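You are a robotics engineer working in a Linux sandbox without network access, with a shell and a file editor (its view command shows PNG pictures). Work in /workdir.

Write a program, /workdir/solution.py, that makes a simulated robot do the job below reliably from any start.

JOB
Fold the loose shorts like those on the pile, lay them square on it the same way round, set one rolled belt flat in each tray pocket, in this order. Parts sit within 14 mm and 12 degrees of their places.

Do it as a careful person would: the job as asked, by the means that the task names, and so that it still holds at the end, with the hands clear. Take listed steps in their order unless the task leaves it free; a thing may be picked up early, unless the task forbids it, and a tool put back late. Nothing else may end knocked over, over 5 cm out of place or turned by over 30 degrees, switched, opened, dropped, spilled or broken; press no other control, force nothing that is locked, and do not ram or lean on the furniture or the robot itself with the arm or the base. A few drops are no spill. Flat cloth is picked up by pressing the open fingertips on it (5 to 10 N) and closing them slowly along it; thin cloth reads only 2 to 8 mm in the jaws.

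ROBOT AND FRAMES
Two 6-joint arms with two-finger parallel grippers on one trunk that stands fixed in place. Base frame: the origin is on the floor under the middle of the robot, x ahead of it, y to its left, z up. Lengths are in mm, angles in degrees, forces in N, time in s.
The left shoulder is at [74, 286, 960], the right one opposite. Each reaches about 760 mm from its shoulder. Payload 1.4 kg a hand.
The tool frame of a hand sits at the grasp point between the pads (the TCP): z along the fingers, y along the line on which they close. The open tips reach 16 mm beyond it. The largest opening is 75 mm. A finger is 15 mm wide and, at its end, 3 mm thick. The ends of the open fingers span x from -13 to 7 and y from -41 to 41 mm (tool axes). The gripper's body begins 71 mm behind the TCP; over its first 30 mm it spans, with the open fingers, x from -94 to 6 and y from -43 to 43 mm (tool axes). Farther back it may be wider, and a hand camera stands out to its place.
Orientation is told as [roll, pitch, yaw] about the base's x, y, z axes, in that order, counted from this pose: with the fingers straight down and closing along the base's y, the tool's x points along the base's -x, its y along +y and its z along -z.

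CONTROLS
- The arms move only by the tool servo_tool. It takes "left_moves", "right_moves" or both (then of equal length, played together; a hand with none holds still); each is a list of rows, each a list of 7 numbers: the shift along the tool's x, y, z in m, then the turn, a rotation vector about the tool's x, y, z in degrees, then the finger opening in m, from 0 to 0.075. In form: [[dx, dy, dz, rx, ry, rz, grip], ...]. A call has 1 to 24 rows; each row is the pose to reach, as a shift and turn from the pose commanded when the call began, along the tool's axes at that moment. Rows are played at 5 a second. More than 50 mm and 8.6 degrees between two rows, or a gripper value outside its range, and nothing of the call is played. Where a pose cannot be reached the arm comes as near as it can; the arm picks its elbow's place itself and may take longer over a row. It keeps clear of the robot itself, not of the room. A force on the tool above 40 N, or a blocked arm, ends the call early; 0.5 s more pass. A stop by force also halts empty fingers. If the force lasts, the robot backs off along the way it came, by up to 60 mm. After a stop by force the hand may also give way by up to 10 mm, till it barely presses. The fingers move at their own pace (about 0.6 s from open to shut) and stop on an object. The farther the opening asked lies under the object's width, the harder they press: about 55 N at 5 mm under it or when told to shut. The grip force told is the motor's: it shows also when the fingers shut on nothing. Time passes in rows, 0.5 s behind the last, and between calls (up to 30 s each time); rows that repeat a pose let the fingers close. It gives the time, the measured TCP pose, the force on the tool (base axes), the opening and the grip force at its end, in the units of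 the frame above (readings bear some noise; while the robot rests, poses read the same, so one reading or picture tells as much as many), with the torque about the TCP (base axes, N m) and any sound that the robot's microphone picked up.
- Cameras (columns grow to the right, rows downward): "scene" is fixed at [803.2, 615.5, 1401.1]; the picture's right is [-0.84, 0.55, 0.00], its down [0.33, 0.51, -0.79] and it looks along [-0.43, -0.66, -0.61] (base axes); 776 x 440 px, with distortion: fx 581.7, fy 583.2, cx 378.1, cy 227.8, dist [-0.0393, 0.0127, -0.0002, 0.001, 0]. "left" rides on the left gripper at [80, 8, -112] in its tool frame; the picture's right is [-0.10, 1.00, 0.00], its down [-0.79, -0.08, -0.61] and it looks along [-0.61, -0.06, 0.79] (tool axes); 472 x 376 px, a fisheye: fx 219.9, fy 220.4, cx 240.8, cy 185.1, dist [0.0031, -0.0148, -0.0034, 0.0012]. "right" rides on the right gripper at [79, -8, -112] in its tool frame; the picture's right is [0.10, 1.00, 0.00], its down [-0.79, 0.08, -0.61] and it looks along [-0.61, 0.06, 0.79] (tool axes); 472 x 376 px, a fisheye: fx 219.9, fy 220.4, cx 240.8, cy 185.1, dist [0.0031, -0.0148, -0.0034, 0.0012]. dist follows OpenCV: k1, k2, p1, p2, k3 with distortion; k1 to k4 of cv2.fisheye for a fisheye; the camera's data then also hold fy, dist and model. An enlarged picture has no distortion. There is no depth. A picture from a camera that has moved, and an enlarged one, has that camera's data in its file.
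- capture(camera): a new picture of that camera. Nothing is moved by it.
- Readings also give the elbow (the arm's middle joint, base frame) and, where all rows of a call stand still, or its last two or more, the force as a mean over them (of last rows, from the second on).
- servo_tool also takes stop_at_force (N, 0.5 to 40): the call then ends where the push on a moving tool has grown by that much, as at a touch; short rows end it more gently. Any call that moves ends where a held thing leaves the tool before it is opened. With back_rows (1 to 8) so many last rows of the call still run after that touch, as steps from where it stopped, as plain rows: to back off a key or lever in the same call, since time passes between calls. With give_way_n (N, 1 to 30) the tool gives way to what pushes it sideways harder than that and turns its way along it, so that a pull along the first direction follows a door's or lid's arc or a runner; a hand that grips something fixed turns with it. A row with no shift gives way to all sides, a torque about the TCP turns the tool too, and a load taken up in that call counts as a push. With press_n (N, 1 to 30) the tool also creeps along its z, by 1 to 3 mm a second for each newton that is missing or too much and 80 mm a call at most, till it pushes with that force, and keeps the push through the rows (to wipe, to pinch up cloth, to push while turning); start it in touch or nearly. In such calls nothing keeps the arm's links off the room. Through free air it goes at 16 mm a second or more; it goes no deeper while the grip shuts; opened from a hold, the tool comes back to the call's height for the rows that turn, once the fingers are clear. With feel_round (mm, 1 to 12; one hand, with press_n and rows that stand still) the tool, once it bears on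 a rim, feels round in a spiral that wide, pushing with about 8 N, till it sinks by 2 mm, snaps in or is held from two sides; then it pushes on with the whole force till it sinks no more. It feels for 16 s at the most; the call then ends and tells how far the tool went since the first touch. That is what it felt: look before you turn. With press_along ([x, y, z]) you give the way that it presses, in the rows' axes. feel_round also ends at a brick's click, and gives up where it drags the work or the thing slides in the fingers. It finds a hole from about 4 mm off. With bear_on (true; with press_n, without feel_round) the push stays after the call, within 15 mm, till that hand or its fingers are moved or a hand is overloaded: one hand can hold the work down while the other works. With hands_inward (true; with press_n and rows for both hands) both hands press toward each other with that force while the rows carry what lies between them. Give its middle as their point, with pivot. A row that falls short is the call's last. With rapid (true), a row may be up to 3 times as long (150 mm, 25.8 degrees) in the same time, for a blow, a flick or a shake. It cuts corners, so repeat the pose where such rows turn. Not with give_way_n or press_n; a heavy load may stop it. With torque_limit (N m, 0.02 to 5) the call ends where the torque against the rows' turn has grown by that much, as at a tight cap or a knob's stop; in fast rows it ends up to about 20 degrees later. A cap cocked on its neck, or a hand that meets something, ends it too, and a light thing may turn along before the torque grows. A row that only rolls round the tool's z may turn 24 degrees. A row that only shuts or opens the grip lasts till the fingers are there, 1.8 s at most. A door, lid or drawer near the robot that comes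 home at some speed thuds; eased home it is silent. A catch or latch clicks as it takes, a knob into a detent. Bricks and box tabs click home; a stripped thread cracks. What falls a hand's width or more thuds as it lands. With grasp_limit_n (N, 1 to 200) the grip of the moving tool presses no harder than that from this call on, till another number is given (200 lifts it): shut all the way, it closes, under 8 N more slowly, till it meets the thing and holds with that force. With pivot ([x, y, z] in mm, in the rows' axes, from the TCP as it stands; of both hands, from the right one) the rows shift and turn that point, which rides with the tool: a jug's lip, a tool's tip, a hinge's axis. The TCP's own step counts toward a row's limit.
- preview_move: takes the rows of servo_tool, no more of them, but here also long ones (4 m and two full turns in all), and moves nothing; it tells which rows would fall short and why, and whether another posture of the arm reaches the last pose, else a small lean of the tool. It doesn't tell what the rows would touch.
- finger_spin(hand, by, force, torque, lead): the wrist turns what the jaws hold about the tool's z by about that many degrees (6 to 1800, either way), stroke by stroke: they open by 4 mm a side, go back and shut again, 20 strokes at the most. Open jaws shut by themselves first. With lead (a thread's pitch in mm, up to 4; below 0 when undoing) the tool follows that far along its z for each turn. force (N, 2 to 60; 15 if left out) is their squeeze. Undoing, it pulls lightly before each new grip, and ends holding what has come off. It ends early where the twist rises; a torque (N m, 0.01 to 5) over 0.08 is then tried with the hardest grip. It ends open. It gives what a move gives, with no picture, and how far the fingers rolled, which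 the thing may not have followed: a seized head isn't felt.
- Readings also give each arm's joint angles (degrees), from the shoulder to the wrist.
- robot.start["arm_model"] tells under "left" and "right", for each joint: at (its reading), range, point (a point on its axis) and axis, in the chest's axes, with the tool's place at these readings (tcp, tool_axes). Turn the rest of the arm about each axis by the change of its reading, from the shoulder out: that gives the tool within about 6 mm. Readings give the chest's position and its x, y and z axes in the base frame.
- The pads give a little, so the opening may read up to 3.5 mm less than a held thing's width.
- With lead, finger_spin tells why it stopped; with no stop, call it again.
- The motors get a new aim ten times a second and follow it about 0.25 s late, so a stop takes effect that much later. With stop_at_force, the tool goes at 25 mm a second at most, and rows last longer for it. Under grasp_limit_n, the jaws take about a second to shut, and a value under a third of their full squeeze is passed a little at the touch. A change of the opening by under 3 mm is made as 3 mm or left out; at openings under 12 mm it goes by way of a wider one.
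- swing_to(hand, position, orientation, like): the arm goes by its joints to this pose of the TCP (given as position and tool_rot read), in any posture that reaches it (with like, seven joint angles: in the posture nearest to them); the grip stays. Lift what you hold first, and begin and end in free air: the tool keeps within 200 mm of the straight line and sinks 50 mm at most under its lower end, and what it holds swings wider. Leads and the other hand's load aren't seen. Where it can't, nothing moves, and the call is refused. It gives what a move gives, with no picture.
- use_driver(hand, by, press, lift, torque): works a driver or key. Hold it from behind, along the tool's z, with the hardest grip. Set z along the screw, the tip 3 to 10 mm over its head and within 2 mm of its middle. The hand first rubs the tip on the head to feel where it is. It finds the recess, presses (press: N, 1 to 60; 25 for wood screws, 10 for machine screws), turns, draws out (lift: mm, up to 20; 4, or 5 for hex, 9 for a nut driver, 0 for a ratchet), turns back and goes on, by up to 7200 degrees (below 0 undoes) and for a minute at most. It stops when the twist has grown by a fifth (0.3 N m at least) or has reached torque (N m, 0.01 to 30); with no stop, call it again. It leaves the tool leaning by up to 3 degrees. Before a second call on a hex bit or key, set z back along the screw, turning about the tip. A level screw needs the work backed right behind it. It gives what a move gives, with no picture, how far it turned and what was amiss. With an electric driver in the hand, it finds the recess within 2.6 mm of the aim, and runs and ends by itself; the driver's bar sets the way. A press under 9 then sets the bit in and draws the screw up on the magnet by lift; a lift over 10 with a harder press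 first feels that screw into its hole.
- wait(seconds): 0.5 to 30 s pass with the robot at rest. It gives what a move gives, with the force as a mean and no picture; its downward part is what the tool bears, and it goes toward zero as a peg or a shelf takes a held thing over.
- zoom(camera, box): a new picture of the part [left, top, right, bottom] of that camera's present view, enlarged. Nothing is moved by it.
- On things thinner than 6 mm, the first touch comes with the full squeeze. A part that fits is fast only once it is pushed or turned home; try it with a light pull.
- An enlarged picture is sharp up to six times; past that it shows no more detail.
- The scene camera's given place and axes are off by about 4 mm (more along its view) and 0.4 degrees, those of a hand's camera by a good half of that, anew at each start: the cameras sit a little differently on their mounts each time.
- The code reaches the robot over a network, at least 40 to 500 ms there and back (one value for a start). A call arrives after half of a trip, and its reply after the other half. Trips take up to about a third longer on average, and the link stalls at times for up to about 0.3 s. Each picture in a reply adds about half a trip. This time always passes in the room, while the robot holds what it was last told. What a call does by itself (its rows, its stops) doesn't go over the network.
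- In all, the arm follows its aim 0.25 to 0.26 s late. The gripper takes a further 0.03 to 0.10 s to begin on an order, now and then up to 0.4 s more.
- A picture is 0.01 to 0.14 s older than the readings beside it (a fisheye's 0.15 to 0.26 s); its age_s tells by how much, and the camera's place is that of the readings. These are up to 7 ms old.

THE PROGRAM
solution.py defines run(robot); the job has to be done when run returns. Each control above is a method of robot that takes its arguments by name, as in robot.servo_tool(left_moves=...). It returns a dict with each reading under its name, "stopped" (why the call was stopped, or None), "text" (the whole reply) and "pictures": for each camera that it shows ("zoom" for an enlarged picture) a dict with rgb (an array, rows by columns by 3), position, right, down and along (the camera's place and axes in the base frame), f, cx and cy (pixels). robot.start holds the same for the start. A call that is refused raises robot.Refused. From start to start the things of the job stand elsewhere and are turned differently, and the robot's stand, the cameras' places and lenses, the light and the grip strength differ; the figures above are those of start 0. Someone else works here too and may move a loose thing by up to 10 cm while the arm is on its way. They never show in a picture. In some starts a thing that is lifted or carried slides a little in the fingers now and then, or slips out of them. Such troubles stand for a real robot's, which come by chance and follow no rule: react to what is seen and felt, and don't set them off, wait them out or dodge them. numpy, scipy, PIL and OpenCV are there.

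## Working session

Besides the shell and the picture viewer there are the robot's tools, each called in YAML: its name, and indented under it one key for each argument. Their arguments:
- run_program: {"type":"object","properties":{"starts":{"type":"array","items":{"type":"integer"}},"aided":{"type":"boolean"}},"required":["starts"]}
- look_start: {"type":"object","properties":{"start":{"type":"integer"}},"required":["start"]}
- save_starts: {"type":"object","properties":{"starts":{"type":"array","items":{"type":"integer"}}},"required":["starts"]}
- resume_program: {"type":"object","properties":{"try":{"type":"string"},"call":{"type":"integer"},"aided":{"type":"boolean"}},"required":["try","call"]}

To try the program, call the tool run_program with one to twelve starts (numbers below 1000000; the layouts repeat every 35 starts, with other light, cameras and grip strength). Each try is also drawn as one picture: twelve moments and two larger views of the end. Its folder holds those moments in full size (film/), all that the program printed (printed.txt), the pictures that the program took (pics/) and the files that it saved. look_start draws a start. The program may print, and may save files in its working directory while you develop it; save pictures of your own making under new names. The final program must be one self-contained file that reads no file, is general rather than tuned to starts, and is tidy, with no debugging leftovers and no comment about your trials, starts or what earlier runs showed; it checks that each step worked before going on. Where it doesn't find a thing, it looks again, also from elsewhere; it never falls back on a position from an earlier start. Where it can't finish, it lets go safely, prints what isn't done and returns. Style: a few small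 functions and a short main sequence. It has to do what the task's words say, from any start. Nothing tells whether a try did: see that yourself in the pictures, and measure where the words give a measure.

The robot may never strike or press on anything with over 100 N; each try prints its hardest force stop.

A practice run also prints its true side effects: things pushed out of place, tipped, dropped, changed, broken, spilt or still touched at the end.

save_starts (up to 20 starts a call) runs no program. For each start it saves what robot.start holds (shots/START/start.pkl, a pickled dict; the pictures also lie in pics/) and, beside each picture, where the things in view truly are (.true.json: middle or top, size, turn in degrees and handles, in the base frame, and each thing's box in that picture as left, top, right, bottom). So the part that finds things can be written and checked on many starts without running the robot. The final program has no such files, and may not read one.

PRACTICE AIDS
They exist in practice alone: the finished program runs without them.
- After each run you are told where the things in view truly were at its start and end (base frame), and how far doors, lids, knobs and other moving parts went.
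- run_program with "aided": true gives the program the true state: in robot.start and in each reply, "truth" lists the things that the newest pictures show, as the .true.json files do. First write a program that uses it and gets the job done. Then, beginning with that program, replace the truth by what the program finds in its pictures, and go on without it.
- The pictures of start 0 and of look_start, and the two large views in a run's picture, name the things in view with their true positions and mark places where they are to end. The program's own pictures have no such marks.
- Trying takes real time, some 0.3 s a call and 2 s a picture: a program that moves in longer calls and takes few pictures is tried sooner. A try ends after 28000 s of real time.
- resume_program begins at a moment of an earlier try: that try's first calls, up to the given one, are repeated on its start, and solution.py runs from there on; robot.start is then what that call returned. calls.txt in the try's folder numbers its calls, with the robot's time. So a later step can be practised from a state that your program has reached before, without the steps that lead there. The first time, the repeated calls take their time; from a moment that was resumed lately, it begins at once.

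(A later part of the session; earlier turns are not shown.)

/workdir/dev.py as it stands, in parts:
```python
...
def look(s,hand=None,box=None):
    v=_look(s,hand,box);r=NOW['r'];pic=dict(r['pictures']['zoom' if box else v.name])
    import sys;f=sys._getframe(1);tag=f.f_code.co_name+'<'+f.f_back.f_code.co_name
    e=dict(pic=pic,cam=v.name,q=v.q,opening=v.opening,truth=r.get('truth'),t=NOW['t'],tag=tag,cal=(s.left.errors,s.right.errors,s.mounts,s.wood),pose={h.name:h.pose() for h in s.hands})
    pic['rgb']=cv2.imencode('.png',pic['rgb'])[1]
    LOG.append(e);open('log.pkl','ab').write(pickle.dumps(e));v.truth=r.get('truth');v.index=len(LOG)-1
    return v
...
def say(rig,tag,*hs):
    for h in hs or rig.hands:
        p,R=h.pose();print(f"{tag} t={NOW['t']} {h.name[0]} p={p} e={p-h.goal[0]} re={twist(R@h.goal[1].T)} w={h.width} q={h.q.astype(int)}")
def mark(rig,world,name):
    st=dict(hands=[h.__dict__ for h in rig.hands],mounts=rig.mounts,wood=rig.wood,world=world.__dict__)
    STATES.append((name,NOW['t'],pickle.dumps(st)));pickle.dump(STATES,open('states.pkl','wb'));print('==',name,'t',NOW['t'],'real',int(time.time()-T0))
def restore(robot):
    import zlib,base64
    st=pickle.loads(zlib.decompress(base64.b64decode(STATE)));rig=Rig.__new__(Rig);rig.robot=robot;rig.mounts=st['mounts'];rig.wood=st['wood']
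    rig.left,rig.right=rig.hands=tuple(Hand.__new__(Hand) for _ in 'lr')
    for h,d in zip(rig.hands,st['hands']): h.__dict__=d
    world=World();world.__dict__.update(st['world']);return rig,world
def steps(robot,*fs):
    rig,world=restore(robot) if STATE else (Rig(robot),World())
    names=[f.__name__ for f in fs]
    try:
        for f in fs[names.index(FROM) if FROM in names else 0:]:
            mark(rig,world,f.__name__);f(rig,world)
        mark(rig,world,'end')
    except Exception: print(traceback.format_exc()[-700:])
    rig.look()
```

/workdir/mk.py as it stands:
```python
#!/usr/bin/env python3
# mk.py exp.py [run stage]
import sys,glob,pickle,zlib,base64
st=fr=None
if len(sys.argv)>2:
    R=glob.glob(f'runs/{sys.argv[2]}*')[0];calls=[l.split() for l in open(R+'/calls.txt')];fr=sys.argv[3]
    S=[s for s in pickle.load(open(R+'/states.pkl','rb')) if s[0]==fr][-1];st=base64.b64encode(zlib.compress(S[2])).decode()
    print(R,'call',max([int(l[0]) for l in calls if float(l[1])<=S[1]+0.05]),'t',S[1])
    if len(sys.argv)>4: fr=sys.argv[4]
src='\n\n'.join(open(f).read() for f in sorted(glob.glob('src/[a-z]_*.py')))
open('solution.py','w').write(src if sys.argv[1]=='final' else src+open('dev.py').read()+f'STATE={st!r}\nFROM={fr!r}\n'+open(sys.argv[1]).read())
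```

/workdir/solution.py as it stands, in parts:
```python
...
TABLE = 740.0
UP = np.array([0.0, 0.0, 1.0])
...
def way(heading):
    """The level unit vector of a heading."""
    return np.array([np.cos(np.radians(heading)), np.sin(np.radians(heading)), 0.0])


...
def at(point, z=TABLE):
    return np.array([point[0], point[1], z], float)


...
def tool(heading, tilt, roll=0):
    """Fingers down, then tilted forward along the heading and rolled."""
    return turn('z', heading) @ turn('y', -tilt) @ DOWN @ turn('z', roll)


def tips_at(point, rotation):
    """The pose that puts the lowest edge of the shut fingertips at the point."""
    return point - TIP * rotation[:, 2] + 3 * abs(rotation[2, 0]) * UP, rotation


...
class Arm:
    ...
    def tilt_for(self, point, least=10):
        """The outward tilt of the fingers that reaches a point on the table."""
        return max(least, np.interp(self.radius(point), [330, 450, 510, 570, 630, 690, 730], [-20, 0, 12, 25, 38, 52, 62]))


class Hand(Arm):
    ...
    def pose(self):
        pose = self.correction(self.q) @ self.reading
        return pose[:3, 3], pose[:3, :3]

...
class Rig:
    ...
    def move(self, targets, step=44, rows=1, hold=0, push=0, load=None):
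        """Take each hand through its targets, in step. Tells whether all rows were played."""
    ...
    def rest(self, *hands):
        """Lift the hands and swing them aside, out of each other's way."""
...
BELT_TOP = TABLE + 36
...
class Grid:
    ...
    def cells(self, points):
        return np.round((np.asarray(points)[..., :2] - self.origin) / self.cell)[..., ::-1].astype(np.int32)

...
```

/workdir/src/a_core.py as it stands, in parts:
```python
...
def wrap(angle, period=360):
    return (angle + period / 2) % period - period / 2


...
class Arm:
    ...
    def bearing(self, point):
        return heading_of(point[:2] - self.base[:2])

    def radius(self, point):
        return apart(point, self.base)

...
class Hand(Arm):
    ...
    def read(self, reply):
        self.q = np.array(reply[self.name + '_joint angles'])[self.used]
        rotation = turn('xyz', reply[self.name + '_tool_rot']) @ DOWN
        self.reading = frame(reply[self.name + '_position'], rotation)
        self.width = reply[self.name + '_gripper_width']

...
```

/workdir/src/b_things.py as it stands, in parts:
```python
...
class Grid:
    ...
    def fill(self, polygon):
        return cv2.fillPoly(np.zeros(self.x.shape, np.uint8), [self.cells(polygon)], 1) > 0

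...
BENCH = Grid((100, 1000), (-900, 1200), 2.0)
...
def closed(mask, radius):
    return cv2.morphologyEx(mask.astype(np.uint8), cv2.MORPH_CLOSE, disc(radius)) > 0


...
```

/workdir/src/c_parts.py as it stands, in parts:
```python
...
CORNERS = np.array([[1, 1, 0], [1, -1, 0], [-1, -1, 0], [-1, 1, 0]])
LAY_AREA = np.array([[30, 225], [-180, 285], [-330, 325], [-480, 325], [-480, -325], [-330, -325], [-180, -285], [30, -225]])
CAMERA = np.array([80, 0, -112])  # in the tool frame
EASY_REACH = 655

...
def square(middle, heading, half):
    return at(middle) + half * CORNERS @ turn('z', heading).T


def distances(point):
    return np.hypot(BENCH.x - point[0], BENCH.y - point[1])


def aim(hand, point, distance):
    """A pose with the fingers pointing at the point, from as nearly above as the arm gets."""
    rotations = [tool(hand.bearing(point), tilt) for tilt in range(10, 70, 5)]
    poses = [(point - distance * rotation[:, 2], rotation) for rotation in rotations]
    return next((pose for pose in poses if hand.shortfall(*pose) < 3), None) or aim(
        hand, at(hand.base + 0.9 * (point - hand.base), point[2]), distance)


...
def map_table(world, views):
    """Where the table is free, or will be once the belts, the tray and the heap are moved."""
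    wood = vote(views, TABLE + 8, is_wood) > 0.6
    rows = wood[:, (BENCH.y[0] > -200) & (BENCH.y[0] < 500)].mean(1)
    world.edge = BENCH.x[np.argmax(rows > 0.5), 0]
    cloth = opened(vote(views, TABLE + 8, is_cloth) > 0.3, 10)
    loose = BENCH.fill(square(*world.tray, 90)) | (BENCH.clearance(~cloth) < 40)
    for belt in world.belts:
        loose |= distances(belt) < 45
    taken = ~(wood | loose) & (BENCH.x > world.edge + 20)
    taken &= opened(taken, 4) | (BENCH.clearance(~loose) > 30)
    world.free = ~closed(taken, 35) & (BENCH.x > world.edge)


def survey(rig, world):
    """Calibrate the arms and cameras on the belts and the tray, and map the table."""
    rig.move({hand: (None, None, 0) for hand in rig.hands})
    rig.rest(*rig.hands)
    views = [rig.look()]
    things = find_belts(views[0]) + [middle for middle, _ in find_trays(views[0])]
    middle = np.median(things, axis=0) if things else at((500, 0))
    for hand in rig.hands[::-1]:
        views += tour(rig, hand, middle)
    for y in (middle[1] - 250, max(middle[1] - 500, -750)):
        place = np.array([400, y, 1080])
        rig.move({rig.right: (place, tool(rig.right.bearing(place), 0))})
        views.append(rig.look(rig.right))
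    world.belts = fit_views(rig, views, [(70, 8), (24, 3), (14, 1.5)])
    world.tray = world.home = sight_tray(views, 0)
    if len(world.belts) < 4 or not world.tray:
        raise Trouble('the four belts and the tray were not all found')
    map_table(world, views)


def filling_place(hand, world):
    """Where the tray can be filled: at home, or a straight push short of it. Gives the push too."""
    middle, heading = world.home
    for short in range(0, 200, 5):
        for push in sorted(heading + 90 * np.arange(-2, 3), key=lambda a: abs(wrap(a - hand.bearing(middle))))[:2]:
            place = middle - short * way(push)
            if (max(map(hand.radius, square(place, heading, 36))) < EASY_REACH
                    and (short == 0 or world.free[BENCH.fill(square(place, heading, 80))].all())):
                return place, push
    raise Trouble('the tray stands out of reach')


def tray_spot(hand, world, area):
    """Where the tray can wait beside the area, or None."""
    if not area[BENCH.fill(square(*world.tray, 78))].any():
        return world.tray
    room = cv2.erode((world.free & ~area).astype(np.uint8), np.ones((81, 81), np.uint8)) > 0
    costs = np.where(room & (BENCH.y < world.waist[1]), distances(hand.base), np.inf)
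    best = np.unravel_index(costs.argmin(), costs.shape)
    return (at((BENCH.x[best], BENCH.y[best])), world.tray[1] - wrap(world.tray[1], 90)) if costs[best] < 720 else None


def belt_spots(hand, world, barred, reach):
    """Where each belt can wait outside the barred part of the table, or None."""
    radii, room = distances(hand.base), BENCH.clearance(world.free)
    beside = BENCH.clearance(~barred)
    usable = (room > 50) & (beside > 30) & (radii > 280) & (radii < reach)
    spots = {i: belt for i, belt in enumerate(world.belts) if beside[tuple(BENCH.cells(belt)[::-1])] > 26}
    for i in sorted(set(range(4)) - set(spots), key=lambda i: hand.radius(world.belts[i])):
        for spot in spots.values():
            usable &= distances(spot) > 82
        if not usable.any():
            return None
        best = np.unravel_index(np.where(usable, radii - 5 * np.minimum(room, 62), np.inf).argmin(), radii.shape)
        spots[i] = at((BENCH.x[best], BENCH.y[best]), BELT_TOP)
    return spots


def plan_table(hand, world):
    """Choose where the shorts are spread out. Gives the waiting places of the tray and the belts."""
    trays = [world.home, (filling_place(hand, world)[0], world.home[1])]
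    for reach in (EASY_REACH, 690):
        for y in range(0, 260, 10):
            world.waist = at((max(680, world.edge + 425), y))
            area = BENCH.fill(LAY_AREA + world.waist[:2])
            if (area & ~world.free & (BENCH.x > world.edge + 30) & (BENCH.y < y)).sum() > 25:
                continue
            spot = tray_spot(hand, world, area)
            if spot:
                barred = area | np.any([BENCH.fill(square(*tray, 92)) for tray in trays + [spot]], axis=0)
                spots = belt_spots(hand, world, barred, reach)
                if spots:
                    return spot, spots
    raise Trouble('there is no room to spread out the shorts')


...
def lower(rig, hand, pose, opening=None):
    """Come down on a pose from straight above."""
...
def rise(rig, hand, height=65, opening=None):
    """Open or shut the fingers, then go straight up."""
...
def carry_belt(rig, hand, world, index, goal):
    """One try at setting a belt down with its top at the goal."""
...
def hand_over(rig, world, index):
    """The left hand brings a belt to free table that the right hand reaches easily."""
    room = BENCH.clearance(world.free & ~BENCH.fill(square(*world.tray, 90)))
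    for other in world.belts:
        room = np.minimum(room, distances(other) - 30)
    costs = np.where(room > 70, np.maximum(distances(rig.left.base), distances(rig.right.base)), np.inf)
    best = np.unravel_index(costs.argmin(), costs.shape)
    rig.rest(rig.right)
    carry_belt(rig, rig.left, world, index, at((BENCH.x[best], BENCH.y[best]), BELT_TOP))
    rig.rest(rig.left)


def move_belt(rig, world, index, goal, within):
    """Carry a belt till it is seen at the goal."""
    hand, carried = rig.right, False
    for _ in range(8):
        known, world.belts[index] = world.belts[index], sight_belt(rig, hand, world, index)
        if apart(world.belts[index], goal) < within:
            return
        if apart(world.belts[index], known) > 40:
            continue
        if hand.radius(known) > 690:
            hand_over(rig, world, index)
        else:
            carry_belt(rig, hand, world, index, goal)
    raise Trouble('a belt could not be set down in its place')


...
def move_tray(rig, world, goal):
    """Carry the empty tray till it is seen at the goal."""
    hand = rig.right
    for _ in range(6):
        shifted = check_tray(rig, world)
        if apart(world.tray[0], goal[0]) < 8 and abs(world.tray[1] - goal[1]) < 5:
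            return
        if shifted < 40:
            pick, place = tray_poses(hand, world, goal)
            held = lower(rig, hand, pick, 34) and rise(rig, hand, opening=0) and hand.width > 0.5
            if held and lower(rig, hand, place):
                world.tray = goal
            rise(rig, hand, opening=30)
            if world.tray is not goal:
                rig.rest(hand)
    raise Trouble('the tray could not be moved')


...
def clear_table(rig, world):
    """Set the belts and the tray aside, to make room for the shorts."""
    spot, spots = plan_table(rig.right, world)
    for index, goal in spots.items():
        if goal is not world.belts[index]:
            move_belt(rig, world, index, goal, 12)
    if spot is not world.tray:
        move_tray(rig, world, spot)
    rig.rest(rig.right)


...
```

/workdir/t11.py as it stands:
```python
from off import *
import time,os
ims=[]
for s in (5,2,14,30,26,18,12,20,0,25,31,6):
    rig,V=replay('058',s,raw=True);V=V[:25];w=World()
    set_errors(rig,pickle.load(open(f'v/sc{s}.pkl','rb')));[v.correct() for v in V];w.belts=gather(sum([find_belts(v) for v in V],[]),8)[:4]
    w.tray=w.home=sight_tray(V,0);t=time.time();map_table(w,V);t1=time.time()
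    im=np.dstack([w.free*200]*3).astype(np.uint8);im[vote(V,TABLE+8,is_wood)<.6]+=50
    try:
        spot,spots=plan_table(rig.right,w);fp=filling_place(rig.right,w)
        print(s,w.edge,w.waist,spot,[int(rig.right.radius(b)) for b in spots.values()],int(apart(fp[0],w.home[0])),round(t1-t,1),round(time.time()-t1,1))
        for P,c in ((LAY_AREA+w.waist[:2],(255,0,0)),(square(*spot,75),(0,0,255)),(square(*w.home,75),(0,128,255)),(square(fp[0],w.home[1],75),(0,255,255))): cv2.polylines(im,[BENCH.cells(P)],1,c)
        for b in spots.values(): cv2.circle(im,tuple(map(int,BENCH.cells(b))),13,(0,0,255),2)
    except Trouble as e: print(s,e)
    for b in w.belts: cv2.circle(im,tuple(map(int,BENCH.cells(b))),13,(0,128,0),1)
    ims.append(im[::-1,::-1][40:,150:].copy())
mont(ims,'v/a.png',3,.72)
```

View /workdir/v/a.png

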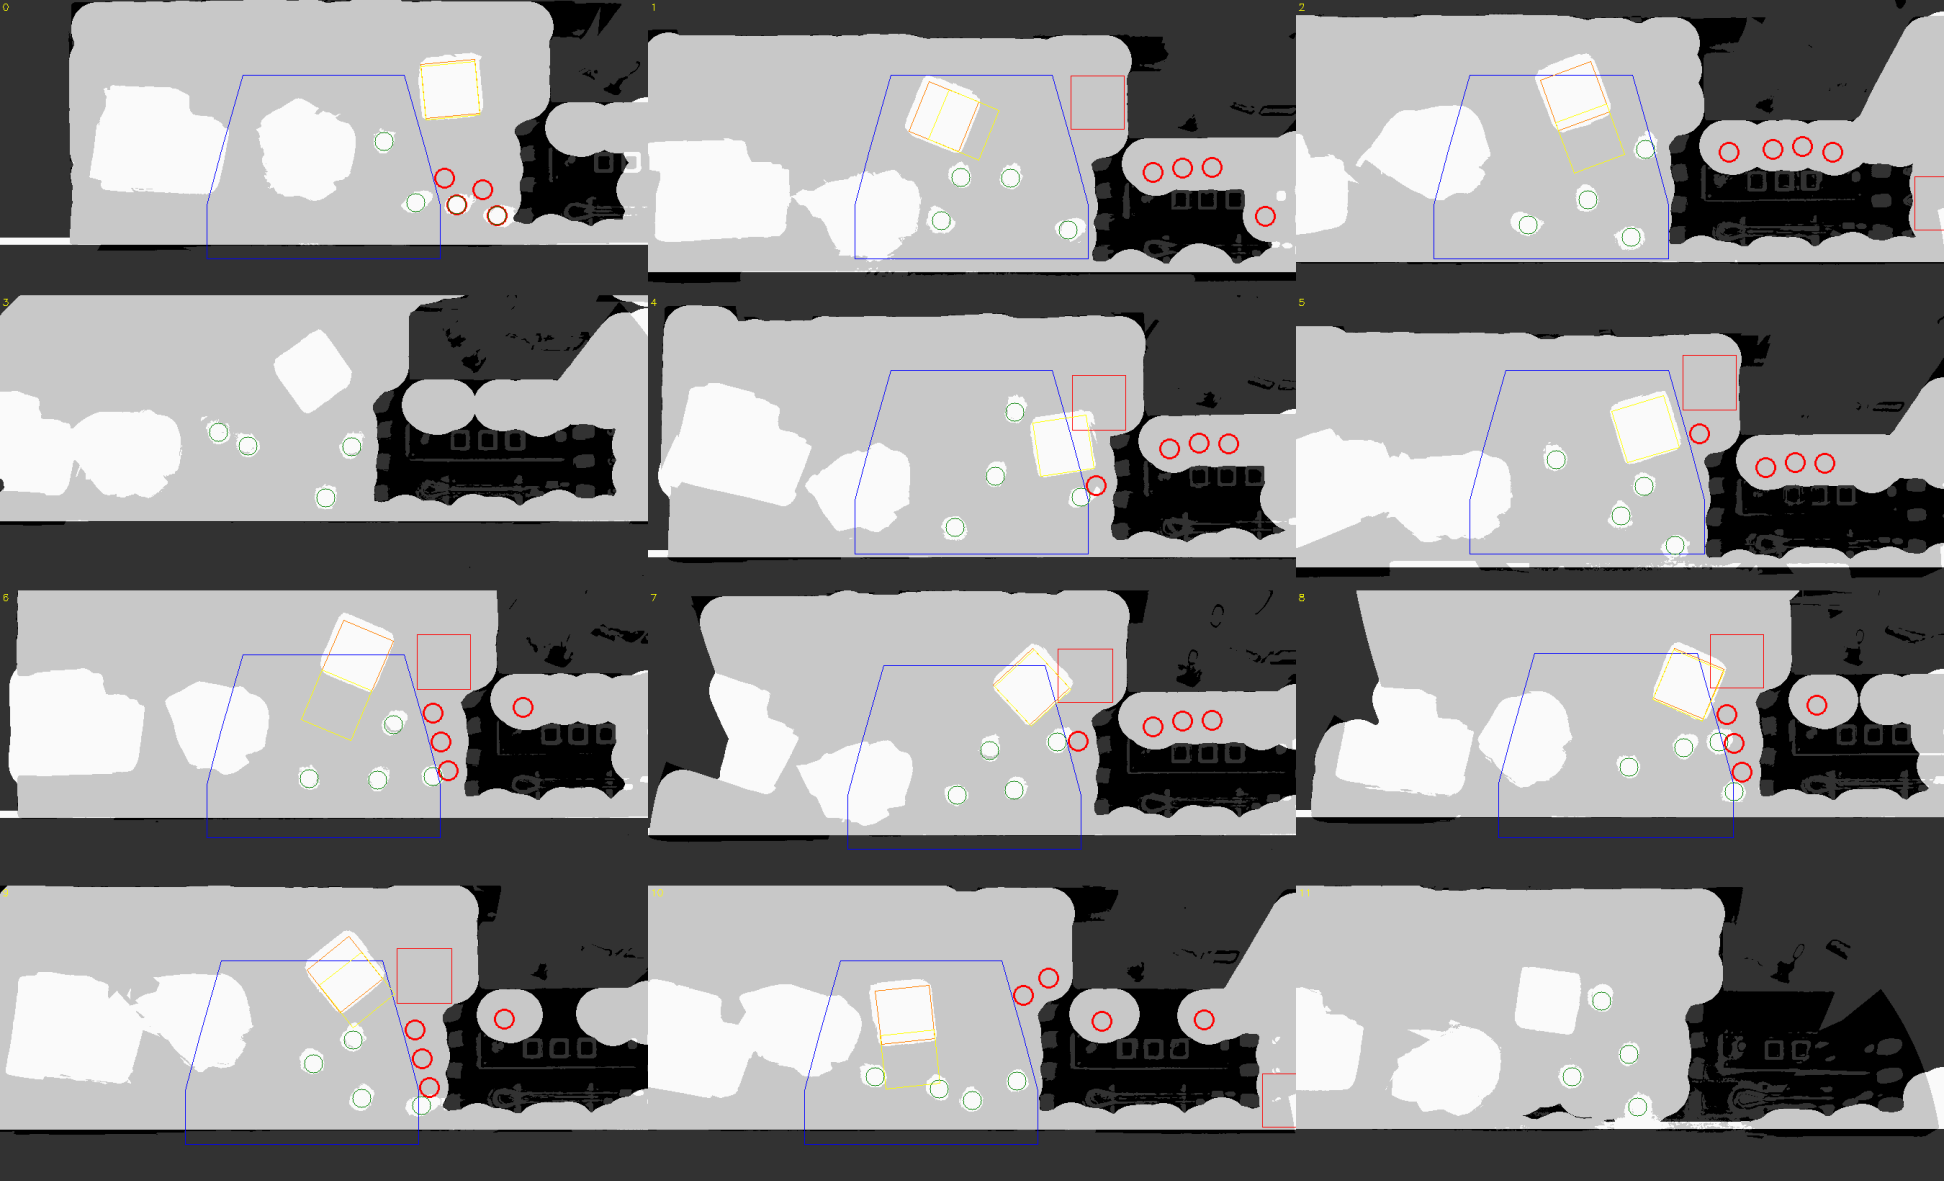

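```bash
cd /workdir; python3 - <<'E'
p='/workdir/src/c_parts.py';s=open(p).read()
s=s.replace("""    world.free = ~closed(taken, 35) & (BENCH.x > world.edge)
""","""    taken = cv2.morphologyEx(taken.astype(np.uint8), cv2.MORPH_CLOSE, np.ones((1, 71), np.uint8))
    world.free = ~closed(taken, 12) & (BENCH.x > world.edge + 20) & (BENCH.y > BENCH.y.min())
""")
s=s.replace("""    for short in range(0, 200, 5):
        for push in sorted(heading + 90 * np.arange(-2, 3), key=lambda a: abs(wrap(a - hand.bearing(middle))))[:2]:
            place = middle - short * way(push)
            if (max(map(hand.radius, square(place, heading, 36))) < EASY_REACH
                    and (short == 0 or world.free[BENCH.fill(square(place, heading, 80))].all())):
                return place, push
""","""    pushes = sorted(heading + 90 * np.arange(-2, 3), key=lambda push: abs(wrap(push - hand.bearing(middle))))[:2]
    for reach, short, push in product(REACHES, [0, *range(20, 200, 5)], pushes):
        place = middle - short * way(push)
        if (max(map(hand.radius, square(place, heading, 36))) < reach + 12 * (short == 0)
                and (short == 0 or world.free[BENCH.fill(square(place, heading, 80))].all())):
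            return place, push
""")
s=s.replace("EASY_REACH = 655","REACHES = (655, 690)  # from an arm's base to a belt: with ease, and at most").replace("for reach in (EASY_REACH, 690):","for reach in REACHES:").replace("hand.radius(known) > 690","hand.radius(known) > REACHES[1]")
s=s.replace("(BENCH.x > world.edge + 30) & (BENCH.y < y)","(BENCH.x > world.edge + 110) & (BENCH.y < y)").replace("np.minimum(room, 62)","np.minimum(room, 68)")
s=s.replace("for y in (middle[1] - 250, max(middle[1] - 500, -750)):","for y in (middle[1] - 250, -650):")
open(p,'w').write(s)
E
python3 t11.py
```

```text
5 238.0 [680.   0. 740.] (array([ 672.2, -352.1,  751. ]), np.float64(5.309397579426417)) [297, 317, 361, 365] 0 3.0 1.5
2 162.0 [680.   0. 740.] (array([ 634., -350.,  740.]), np.float64(0.0)) [442, 484, 536, 578] 59 3.3 2.0
14 190.0 [680. 180. 740.] (array([ 546., -762.,  740.]), np.float64(0.0)) [457, 465, 481, 518] 125 4.6 1.8
30 290.0 [715. 180. 740.] (array([ 734., -154.,  740.]), np.float64(0.0)) [552, 558, 577, 606] 74 3.5 2.1
26 190.0 [680.   0. 740.] (array([ 614., -356.,  740.]), np.float64(0.0)) [333, 508, 545, 596] 0 4.2 2.2
18 162.0 [680.  90. 740.] (array([ 676., -250.,  740.]), np.float64(0.0)) [408, 435, 475, 485] 0 3.6 1.7
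12 286.0 [711.   0. 740.] (array([ 720., -334.,  740.]), np.float64(0.0)) [419, 498, 599, 632] 150 4.1 2.4
20 238.0 [680.   0. 740.] (array([ 672., -340.,  740.]), np.float64(0.0)) [534, 568, 611, 654] 0 4.1 2.1
0 288.0 [713.   0. 740.] (array([ 724., -334.,  740.]), np.float64(0.0)) [423, 502, 601, 638] 0 4.2 2.5
25 240.0 [680.  20. 740.] (array([ 672., -320.,  740.]), np.float64(0.0)) [448, 536, 571, 616] 54 4.0 1.8
31 240.0 [680. 120. 740.] (array([ 746., -198.,  740.]), np.float64(0.0)) [501, 515, 542, 579] 124 4.1 2.3
6 242.0 [680. 120. 740.] (array([ 760., -194.,  740.]), np.float64(0.0)) [508, 512, 533, 593] 175 5.2 2.3
```

View /workdir/v/a.png

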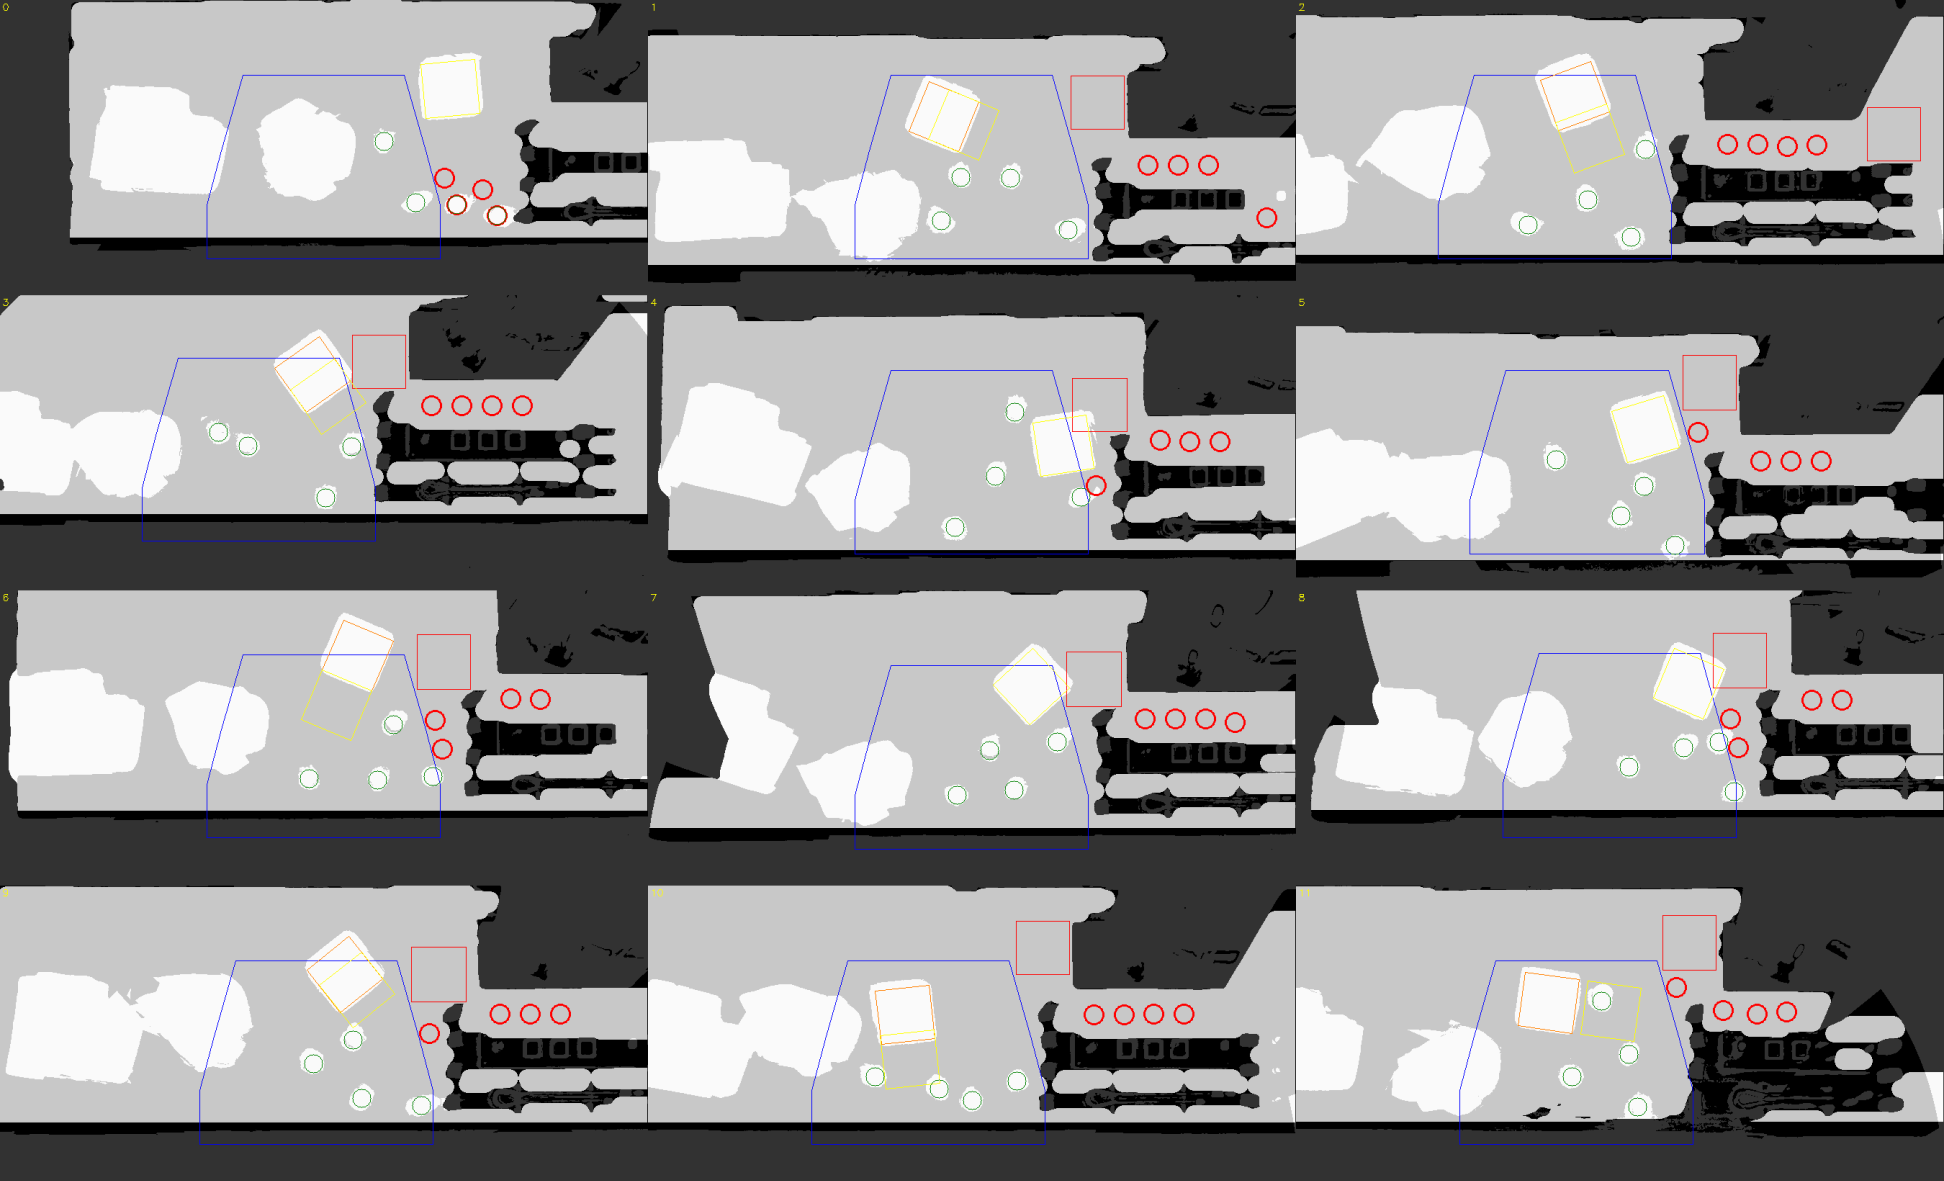

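```bash
cd /workdir; python3 - <<'E'
p='/workdir/src/c_parts.py';s=open(p).read()
s=s.replace("""    costs = np.where(room & (BENCH.y < world.waist[1]), distances(hand.base), np.inf)
    best = np.unravel_index(costs.argmin(), costs.shape)
    return (at((BENCH.x[best], BENCH.y[best])), world.tray[1] - wrap(world.tray[1], 90)) if costs[best] < 720 else None
""","""    room &= (abs(BENCH.y - world.waist[1] + 300) < 150) & (distances(hand.base) < 715)
    if room.any():
        return cheapest(distances(hand.base), room, TABLE), world.tray[1] - wrap(world.tray[1], 90)
""")
s=s.replace("""def aim(""","""def cheapest(costs, allowed, z):
    best = np.unravel_index(np.where(allowed, costs, np.inf).argmin(), costs.shape)
    return np.array([BENCH.x[best], BENCH.y[best], z])


def aim(""")
a=s.index("    spots = {i: belt for");b=s.index("def plan_table")
s=s[:a]+'''    places, spots = list(world.belts), {}
    for i in sorted(range(4), key=lambda i: hand.radius(places[i])):
        if beside[tuple(BENCH.cells(places[i])[::-1])] < 26:
            allowed = usable & np.all([distances(place) > 82 for place in places[:i] + places[i + 1:]], axis=0)
            if not allowed.any():
                return None
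            places[i] = spots[i] = cheapest(radii - 0.4 * BENCH.y - 5 * np.minimum(room, 68), allowed, BELT_TOP)
    return spots


'''+s[b:]
s=s.replace('"""Where each belt can wait outside the barred part of the table, or None."""','"""Where the belts in the barred part of the table can wait outside it, or None."""').replace("                if spots:\n","                if spots is not None:\n")
s=s.replace("""        if goal is not world.belts[index]:
            move_belt(rig, world, index, goal, 12)
""","""        move_belt(rig, world, index, goal, 12)
""")
s=s.replace("""    costs = np.where(room > 70, np.maximum(distances(rig.left.base), distances(rig.right.base)), np.inf)
    best = np.unravel_index(costs.argmin(), costs.shape)
    rig.rest(rig.right)
    carry_belt(rig, rig.left, world, index, at((BENCH.x[best], BENCH.y[best]), BELT_TOP))
""","""    reaches = np.maximum(distances(rig.left.base), distances(rig.right.base))
    rig.rest(rig.right)
    carry_belt(rig, rig.left, world, index, cheapest(reaches, (room > 70) & (BENCH.x > 400), BELT_TOP))
""")
s=s.replace("[[30, 225], [-180, 285], [-330, 325], [-480, 325], [-480, -325], [-330, -325], [-180, -285], [30, -225]]","[[30, 215], [-180, 278], [-330, 325], [-480, 325],\n                     [-480, -325], [-330, -325], [-180, -278], [30, -215]]")
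s=s.replace("hand, carried = rig.right, False","hand = rig.right")
open(p,'w').write(s)
p='/workdir/dev.py';s=open(p).read()
s=s.replace("LOG=[];","import builtins\ndef print(*a): builtins.print(*a,file=open('out.txt','a'),flush=True)\nLOG=[];")
s=s.replace("wood=rig.wood,world","wood=rig.wood,scores=rig.scores,world").replace("rig.wood=st['wood']","rig.wood=st['wood'];rig.scores=st['scores']")
s=s.replace("    except Exception: print(traceback.format_exc()[-700:])","    except Exception: print(traceback.format_exc()[-1500:]);builtins.print(traceback.format_exc()[-150:])")
s+='''def traced(name,after=None):
    f=globals()[name]
    def g(*a,**k):
        r=f(*a,**k)
        short=lambda x: x.name if isinstance(x,Hand) else '' if isinstance(x,(Rig,World,View)) else 'R' if getattr(x,'shape',0)==(3,3) else '..' if getattr(x,'size',0)>24 else '('+' '.join(map(short,x))+')' if isinstance(x,(tuple,list)) else '{'+' '.join(short(k)+':'+short(v) for k,v in x.items())+'}' if isinstance(x,dict) else f'{x:.1f}' if isinstance(x,float) else str(x)
        print(f"{NOW['t']:.0f} {name}",short(a),'->',short(r))
        if after: after(*a)
        return r
    globals()[name]=g
'''
open(p,'w').write(s)
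E
cat > x2.py <<'E'
for n in 'sight_belt carry_belt check_tray plan_table filling_place'.split(): traced(n)
traced('lower',lambda rig,h,*a: say(rig,'   low',h));traced('rise',lambda rig,h,*a: print('     w',h.width))
def touch(rig,world):
    print(world.belts,world.tray,world.edge)
    for h in rig.hands[::-1]:
        for x,t in ((400,10),(600,40)):
            p=at((x,world.waist[1]-180*(h is rig.right)-120*(h is rig.left)))
            R=tool(h.bearing(p),max(t,h.tilt_for(p)));lower(rig,h,tips_at(p+15*UP,R),0);rig.move({h:tips_at(p,R)},rows=4,push=3,hold=2)
            q,R=h.pose();print('touch',h.name,q-tips_at(p,R)[0]);rise(rig,h)
        rig.rest(h)
    h=rig.right;p=at((600,world.waist[1]-120))
    for t in (65,80):
        R=tool(h.bearing(p),t);lower(rig,h,(p+90*UP,R),0);rig.move({h:(p+10*UP,R)},step=6,hold=2)
        q,R=h.pose();print('boom',t,np.degrees(np.arccos(-R[2,2])),q,q+R@CAMERA,NOW['r']['right_wrist_force']);rig.look();rise(rig,h,100)
    rig.rest(h)
def run(robot): steps(robot,survey,clear_table,touch,fill_tray)
E
./mk.py x2.py; python3 -m pyflakes solution.py 2>/dev/null | head
```

```text
(no output)
```

run_program:
  starts: [5,12,14,30,2,26]
  aided: true

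```text
start 5: the program ran to its end; ended at 377 s after 252 calls; force stops 1, the hardest at 40 N; side effects: none; picture: runs/059_start5/film.png
truly, at the start (base frame, mm): blue work shorts middle [489.0, 44.0, 773.0], its own corners (two of the hem, then the upper outer ends) [[443.0, 60.0, 741.0], [441.0, -54.0, 741.0], [548.0, -76.0, 747.0], [583.0, 44.0, 742.0]], the middle of its top edge [511.0, -30.0, 741.0], 18% lying open; orange tray middle [680.0, -356.0, 751.0], turned -85.0 degrees; rolled belt middle [352.0, -369.0, 758.0], turned -151.0 degrees; rolled belt middle [323.0, -481.0, 758.0], turned -66.0 degrees; rolled belt middle [530.0, -169.0, 758.0], turned -95.0 degrees; rolled belt middle [359.0, -256.0, 758.0], turned -165.0 degrees; clip body middle [320.0, -560.0, 759.0], turned -86.0 degrees; clip body middle [405.0, -564.0, 759.0], turned -97.0 degrees; clip body middle [490.0, -568.0, 759.0], turned -81.0 degrees; lot tag middle [565.0, -560.0, 759.0], turned -82.0 degrees
truly, at the end (base frame, mm): blue work shorts middle [489.0, 45.0, 770.0], its own corners (two of the hem, then the upper outer ends) [[443.0, 61.0, 741.0], [441.0, -55.0, 741.0], [548.0, -77.0, 746.0], [583.0, 44.0, 742.0]], the middle of its top edge [511.0, -30.0, 741.0], 18% lying open; orange tray middle [680.0, -356.0, 751.0], turned -85.0 degrees; rolled belt middle [640.0, -322.0, 762.0], turned -139.0 degrees; rolled belt middle [641.0, -391.0, 762.0], turned -41.0 degrees; rolled belt middle [709.0, -316.0, 762.0], turned -112.0 degrees; rolled belt middle [719.0, -386.0, 762.0], turned 179.0 degrees; clip body middle [320.0, -560.0, 759.0], turned -86.0 degrees; clip body middle [405.0, -564.0, 759.0], turned -97.0 degrees; clip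 body middle [490.0, -568.0, 759.0], turned -81.0 degrees; lot tag middle [565.0, -560.0, 759.0], turned -82.0 degrees; folded work shorts middle [532.0, 429.0, 764.0], turned -93.0 degrees; folded work shorts middle [523.0, 420.0, 748.0], turned -95.0 degrees

start 12: the program ran to its end; ended at 440 s after 370 calls; force stops 1, the hardest at 40 N; side effects: none; picture: runs/059_start12/film.png
truly, at the start (base frame, mm): blue work shorts middle [535.0, 284.0, 773.0], its own corners (two of the hem, then the upper outer ends) [[490.0, 301.0, 741.0], [485.0, 187.0, 741.0], [592.0, 163.0, 747.0], [629.0, 282.0, 742.0]], the middle of its top edge [555.0, 210.0, 741.0], 18% lying open; orange tray middle [747.0, -97.0, 751.0], turned -113.0 degrees; rolled belt middle [395.0, -151.0, 758.0], turned -91.0 degrees; rolled belt middle [405.0, -302.0, 758.0], turned 138.0 degrees; rolled belt middle [400.0, 39.0, 758.0], turned 73.0 degrees; rolled belt middle [551.0, -195.0, 758.0], turned 5.0 degrees; clip body middle [370.0, -410.0, 759.0], turned -86.0 degrees; clip body middle [455.0, -414.0, 759.0], turned -97.0 degrees; clip body middle [540.0, -418.0, 759.0], turned -81.0 degrees; lot tag middle [615.0, -410.0, 759.0], turned -82.0 degrees
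truly, at the end (base frame, mm): blue work shorts middle [535.0, 284.0, 773.0], its own corners (two of the hem, then the upper outer ends) [[490.0, 301.0, 741.0], [485.0, 187.0, 741.0], [592.0, 163.0, 747.0], [629.0, 282.0, 742.0]], the middle of its top edge [555.0, 210.0, 741.0], 18% lying open; orange tray middle [743.0, -85.0, 751.0], turned -108.0 degrees; rolled belt middle [763.0, -133.0, 762.0], turned -90.0 degrees; rolled belt middle [694.0, -108.0, 762.0], turned 168.0 degrees; rolled belt middle [722.0, -38.0, 762.0], turned 64.0 degrees; rolled belt middle [782.0, -66.0, 762.0], turned 31.0 degrees; clip body middle [370.0, -410.0, 759.0], turned -86.0 degrees; clip body middle [455.0, -414.0, 759.0], turned -97.0 degrees; clip body middle [540.0, -418.0, 759.0], turned -81.0 degrees; looped wire rope middle [380.0, -715.0, 759.0], turned -90.0 degrees; lot tag middle [615.0, -410.0, 759.0], turned -82.0 degrees; rope rest middle [380.0, -700.0, 747.0], turned -90.0 degrees; folded work shorts middle [556.0, 660.0, 764.0], turned -88.0 degrees; folded work shorts middle [549.0, 647.0, 748.0], turned -91.0 degrees

start 14: the program ran to its end; ended at 499 s after 361 calls; force stops 0; side effects: none; picture: runs/059_start14/film.png
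truly, at the start (base frame, mm): blue work shorts middle [492.0, 488.0, 773.0], its own corners (two of the hem, then the upper outer ends) [[444.0, 482.0, 741.0], [493.0, 378.0, 741.0], [598.0, 406.0, 747.0], [576.0, 529.0, 742.0]], the middle of its top edge [544.0, 431.0, 741.0], 18% lying open; orange tray middle [658.0, 125.0, 751.0], turned -70.0 degrees; rolled belt middle [300.0, 254.0, 758.0], turned 9.0 degrees; rolled belt middle [263.0, -30.0, 758.0], turned 149.0 degrees; rolled belt middle [369.0, 88.0, 758.0], turned -110.0 degrees; rolled belt middle [509.0, -71.0, 758.0], turned -16.0 degrees; clip body middle [270.0, -160.0, 759.0], turned -86.0 degrees; clip body middle [355.0, -164.0, 759.0], turned -97.0 degrees; clip body middle [440.0, -168.0, 759.0], turned -81.0 degrees; lot tag middle [515.0, -160.0, 759.0], turned -82.0 degrees
truly, at the end (base frame, mm): blue work shorts middle [492.0, 488.0, 773.0], its own corners (two of the hem, then the upper outer ends) [[444.0, 482.0, 741.0], [493.0, 378.0, 741.0], [598.0, 406.0, 747.0], [576.0, 529.0, 742.0]], the middle of its top edge [544.0, 431.0, 741.0], 18% lying open; orange tray middle [657.0, 118.0, 751.0], turned -71.0 degrees; rolled belt middle [701.0, 95.0, 762.0], turned -23.0 degrees; rolled belt middle [632.0, 74.0, 762.0], turned 132.0 degrees; rolled belt middle [680.0, 165.0, 762.0], turned -120.0 degrees; rolled belt middle [610.0, 144.0, 762.0], turned 0.0 degrees; looped wire rope middle [280.0, -465.0, 759.0], turned -90.0 degrees; rope rest middle [280.0, -450.0, 747.0], turned -90.0 degrees; leaflet middle [690.0, -461.0, 873.0], turned -90.0 degrees; clip body middle [355.0, -164.0, 759.0], turned -97.0 degrees; clip body middle [440.0, -168.0, 759.0], turned -81.0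 degrees; clip body middle [270.0, -160.0, 759.0], turned -86.0 degrees; clip saddle middle [360.0, -730.0, 744.0], turned -85.0 degrees
**k)
  File "solution.py", line 853, in check_tray
    raise Trouble('the tray was lost from sight')
<run_path>.Trouble: the tray was lost from sight

start 30: the program ran to its end; ended at 528 s after 400 calls; force stops 0; side effects: none; picture: runs/059_start30/film.png
truly, at the start (base frame, mm): blue work shorts middle [477.0, 528.0, 773.0], its own corners (two of the hem, then the upper outer ends) [[429.0, 537.0, 741.0], [444.0, 423.0, 741.0], [552.0, 416.0, 747.0], [570.0, 541.0, 742.0]], the middle of its top edge [509.0, 457.0, 741.0], 18% lying open; orange tray middle [703.0, 32.0, 751.0], turned -54.0 degrees; rolled belt middle [357.0, -5.0, 758.0], turned 134.0 degrees; rolled belt middle [500.0, -77.0, 758.0], turned 36.0 degrees; rolled belt middle [539.0, 293.0, 758.0], turned -92.0 degrees; rolled belt middle [503.0, 212.0, 758.0], turned 11.0 degrees; looped wire rope middle [380.0, -465.0, 759.0], turned -90.0 degrees; rope rest middle [380.0, -450.0, 747.0], turned -90.0 degrees; clip body middle [370.0, -160.0, 759.0], turned -86.0 degrees; clip body middle [455.0, -164.0, 759.0], turned -97.0 degrees; clip body middle [540.0, -168.0, 759.0], turned -81.0 degrees; clip saddle middle [375.0, -730.0, 744.0], turned -96.0 degrees; clip saddle middle [460.0, -730.0, 744.0], turned -85.0 degrees; lot tag middle [615.0, -160.0, 759.0], turned -82.0 degrees
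truly, at the end (base frame, mm): blue work shorts middle [477.0, 528.0, 773.0], its own corners (two of the hem, then the upper outer ends) [[429.0, 537.0, 741.0], [444.0, 423.0, 741.0], [552.0, 416.0, 747.0], [570.0, 541.0, 742.0]], the middle of its top edge [509.0, 457.0, 741.0], 18% lying open; orange tray middle [701.0, 27.0, 751.0], turned -56.0 degrees; rolled belt middle [649.0, 36.0, 762.0], turned 117.0 degrees; rolled belt middle [688.0, -24.0, 762.0], turned 30.0 degrees; rolled belt middle [751.0, 16.0, 762.0], turned 173.0 degrees; rolled belt middle [712.0, 76.0, 762.0], turned -9.0 degrees; looped wire rope middle [380.0, -465.0, 759.0], turned -90.0 degrees; rope rest middle [380.0, -450.0, 747.0], turned -90.0 degrees; clip body middle [370.0, -160.0, 759.0], turned -86.0 degrees; clip body middle [455.0, -164.0, 759.0], turned -97.0 degrees; clip saddle middle [375.0, -730.0, 744.0], turned -96.0 degrees

start 2: the program ran to its end; ended at 231 s after 172 calls; force stops 0; side effects: none; picture: runs/059_start2/film.png
truly, at the start (base frame, mm): blue work shorts middle [331.0, 276.0, 773.0], its own corners (two of the hem, then the upper outer ends) [[285.0, 292.0, 741.0], [285.0, 177.0, 741.0], [392.0, 156.0, 747.0], [425.0, 278.0, 742.0]], the middle of its top edge [354.0, 202.0, 741.0], 18% lying open; orange tray middle [600.0, 76.0, 751.0], turned -22.0 degrees; rolled belt middle [284.0, -268.0, 758.0], turned -61.0 degrees; rolled belt middle [427.0, -108.0, 758.0], turned -57.0 degrees; rolled belt middle [430.0, 30.0, 758.0], turned 175.0 degrees; rolled belt middle [310.0, 85.0, 758.0], turned 119.0 degrees; clip body middle [220.0, -360.0, 759.0], turned -86.0 degrees; clip body middle [305.0, -364.0, 759.0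], turned -97.0 degrees; clip body middle [390.0, -368.0, 759.0], turned -81.0 degrees; lot tag middle [465.0, -360.0, 759.0], turned -82.0 degrees
truly, at the end (base frame, mm): blue work shorts middle [331.0, 276.0, 773.0], its own corners (two of the hem, then the upper outer ends) [[285.0, 292.0, 741.0], [285.0, 177.0, 741.0], [392.0, 156.0, 747.0], [425.0, 278.0, 742.0]], the middle of its top edge [354.0, 202.0, 741.0], 18% lying open; orange tray middle [600.0, 76.0, 751.0], turned -22.0 degrees; rolled belt middle [284.0, -268.0, 758.0], turned -61.0 degrees; rolled belt middle [427.0, -108.0, 758.0], turned -57.0 degrees; rolled belt middle [430.0, 30.0, 758.0], turned 175.0 degrees; rolled belt middle [310.0, 85.0, 758.0], turned 119.0 degrees; clip body middle [390.0, -368.0, 759.0], turned -81.0 degrees; clip body middle [305.0, -364.0, 759.0], turned -97.0 degrees; lot tag middle [465.0, -360.0, 759.0], turned -82.0 degrees; folded work shorts middle [391.0, 665.0, 764.0], turned -85.0 degrees; clip body middle [220.0, -360.0, 759.0], turned -86.0 degrees; folded work shorts middle [385.0, 655.0, 748.0], turned -87.0 degrees; looped wire rope middle [230.0, -665.0, 759.0], turned -90.0 degrees; rope rest middle [230.0, -650.0, 747.0], turned -90.0 degrees; leaflet middle [639.0, -650.0, 873.0], turned -90.0 degrees
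, line 841, in move_belt
    raise Trouble('a belt could not be set down in its place')
<run_path>.Trouble: a belt could not be set down in its place

start 26: the program ran to its end; ended at 450 s after 318 calls; force stops 1, the hardest at 40 N; side effects: none; picture: runs/059_start26/film.png
truly, at the start (base frame, mm): blue work shorts middle [386.0, 301.0, 773.0], its own corners (two of the hem, then the upper outer ends) [[339.0, 311.0, 741.0], [351.0, 197.0, 741.0], [460.0, 188.0, 747.0], [479.0, 312.0, 742.0]], the middle of its top edge [417.0, 230.0, 741.0], 18% lying open; orange tray middle [506.0, -256.0, 751.0], turned -172.0 degrees; rolled belt middle [602.0, -121.0, 758.0], turned 91.0 degrees; rolled belt middle [361.0, -302.0, 758.0], turned -130.0 degrees; rolled belt middle [277.0, 46.0, 758.0], turned -60.0 degrees; rolled belt middle [420.0, -67.0, 758.0], turned 40.0 degrees; clip body middle [270.0, -410.0, 759.0], turned -86.0 degrees; clip body middle [355.0, -414.0, 759.0], turned -97.0 degrees; looped wire rope middle [280.0, -715.0, 759.0], turned -90.0 degrees; clip body middle [440.0, -418.0, 759.0], turned -81.0 degrees; rope rest middle [280.0, -700.0, 747.0], turned -90.0 degrees; lot tag middle [515.0, -410.0, 759.0], turned -82.0 degrees
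truly, at the end (base frame, mm): blue work shorts middle [386.0, 301.0, 773.0], its own corners (two of the hem, then the upper outer ends) [[339.0, 311.0, 741.0], [351.0, 197.0, 741.0], [460.0, 188.0, 747.0], [479.0, 312.0, 742.0]], the middle of its top edge [417.0, 230.0, 741.0], 18% lying open; orange tray middle [506.0, -254.0, 751.0], turned -172.0 degrees; rolled belt middle [545.0, -282.0, 762.0], turned 75.0 degrees; rolled belt middle [463.0, -220.0, 762.0], turned -118.0 degrees; rolled belt middle [476.0, -292.0, 762.0], turned -118.0 degrees; rolled belt middle [532.0, -212.0, 762.0], turned 16.0 degrees; clip body middle [355.0, -414.0, 759.0], turned -97.0 degrees; clip body middle [440.0, -418.0, 759.0], turned -81.0 degrees; clip body middle [270.0, -410.0, 759.0], turned -86.0 degrees; lot tag middle [515.0, -410.0, 759.0], turned -82.0 degrees; folded work shorts middle [499.0, 618.0, 764.0], turned -102.0 degrees; folded work shorts middle [495.0, 616.0, 748.0], turned -105.0 degrees; looped wire rope middle [280.0, -715.0, 759.0], turned -90.0 degrees; rope rest middle [280.0, -700.0, 747.0], turned -90.0 degrees
```

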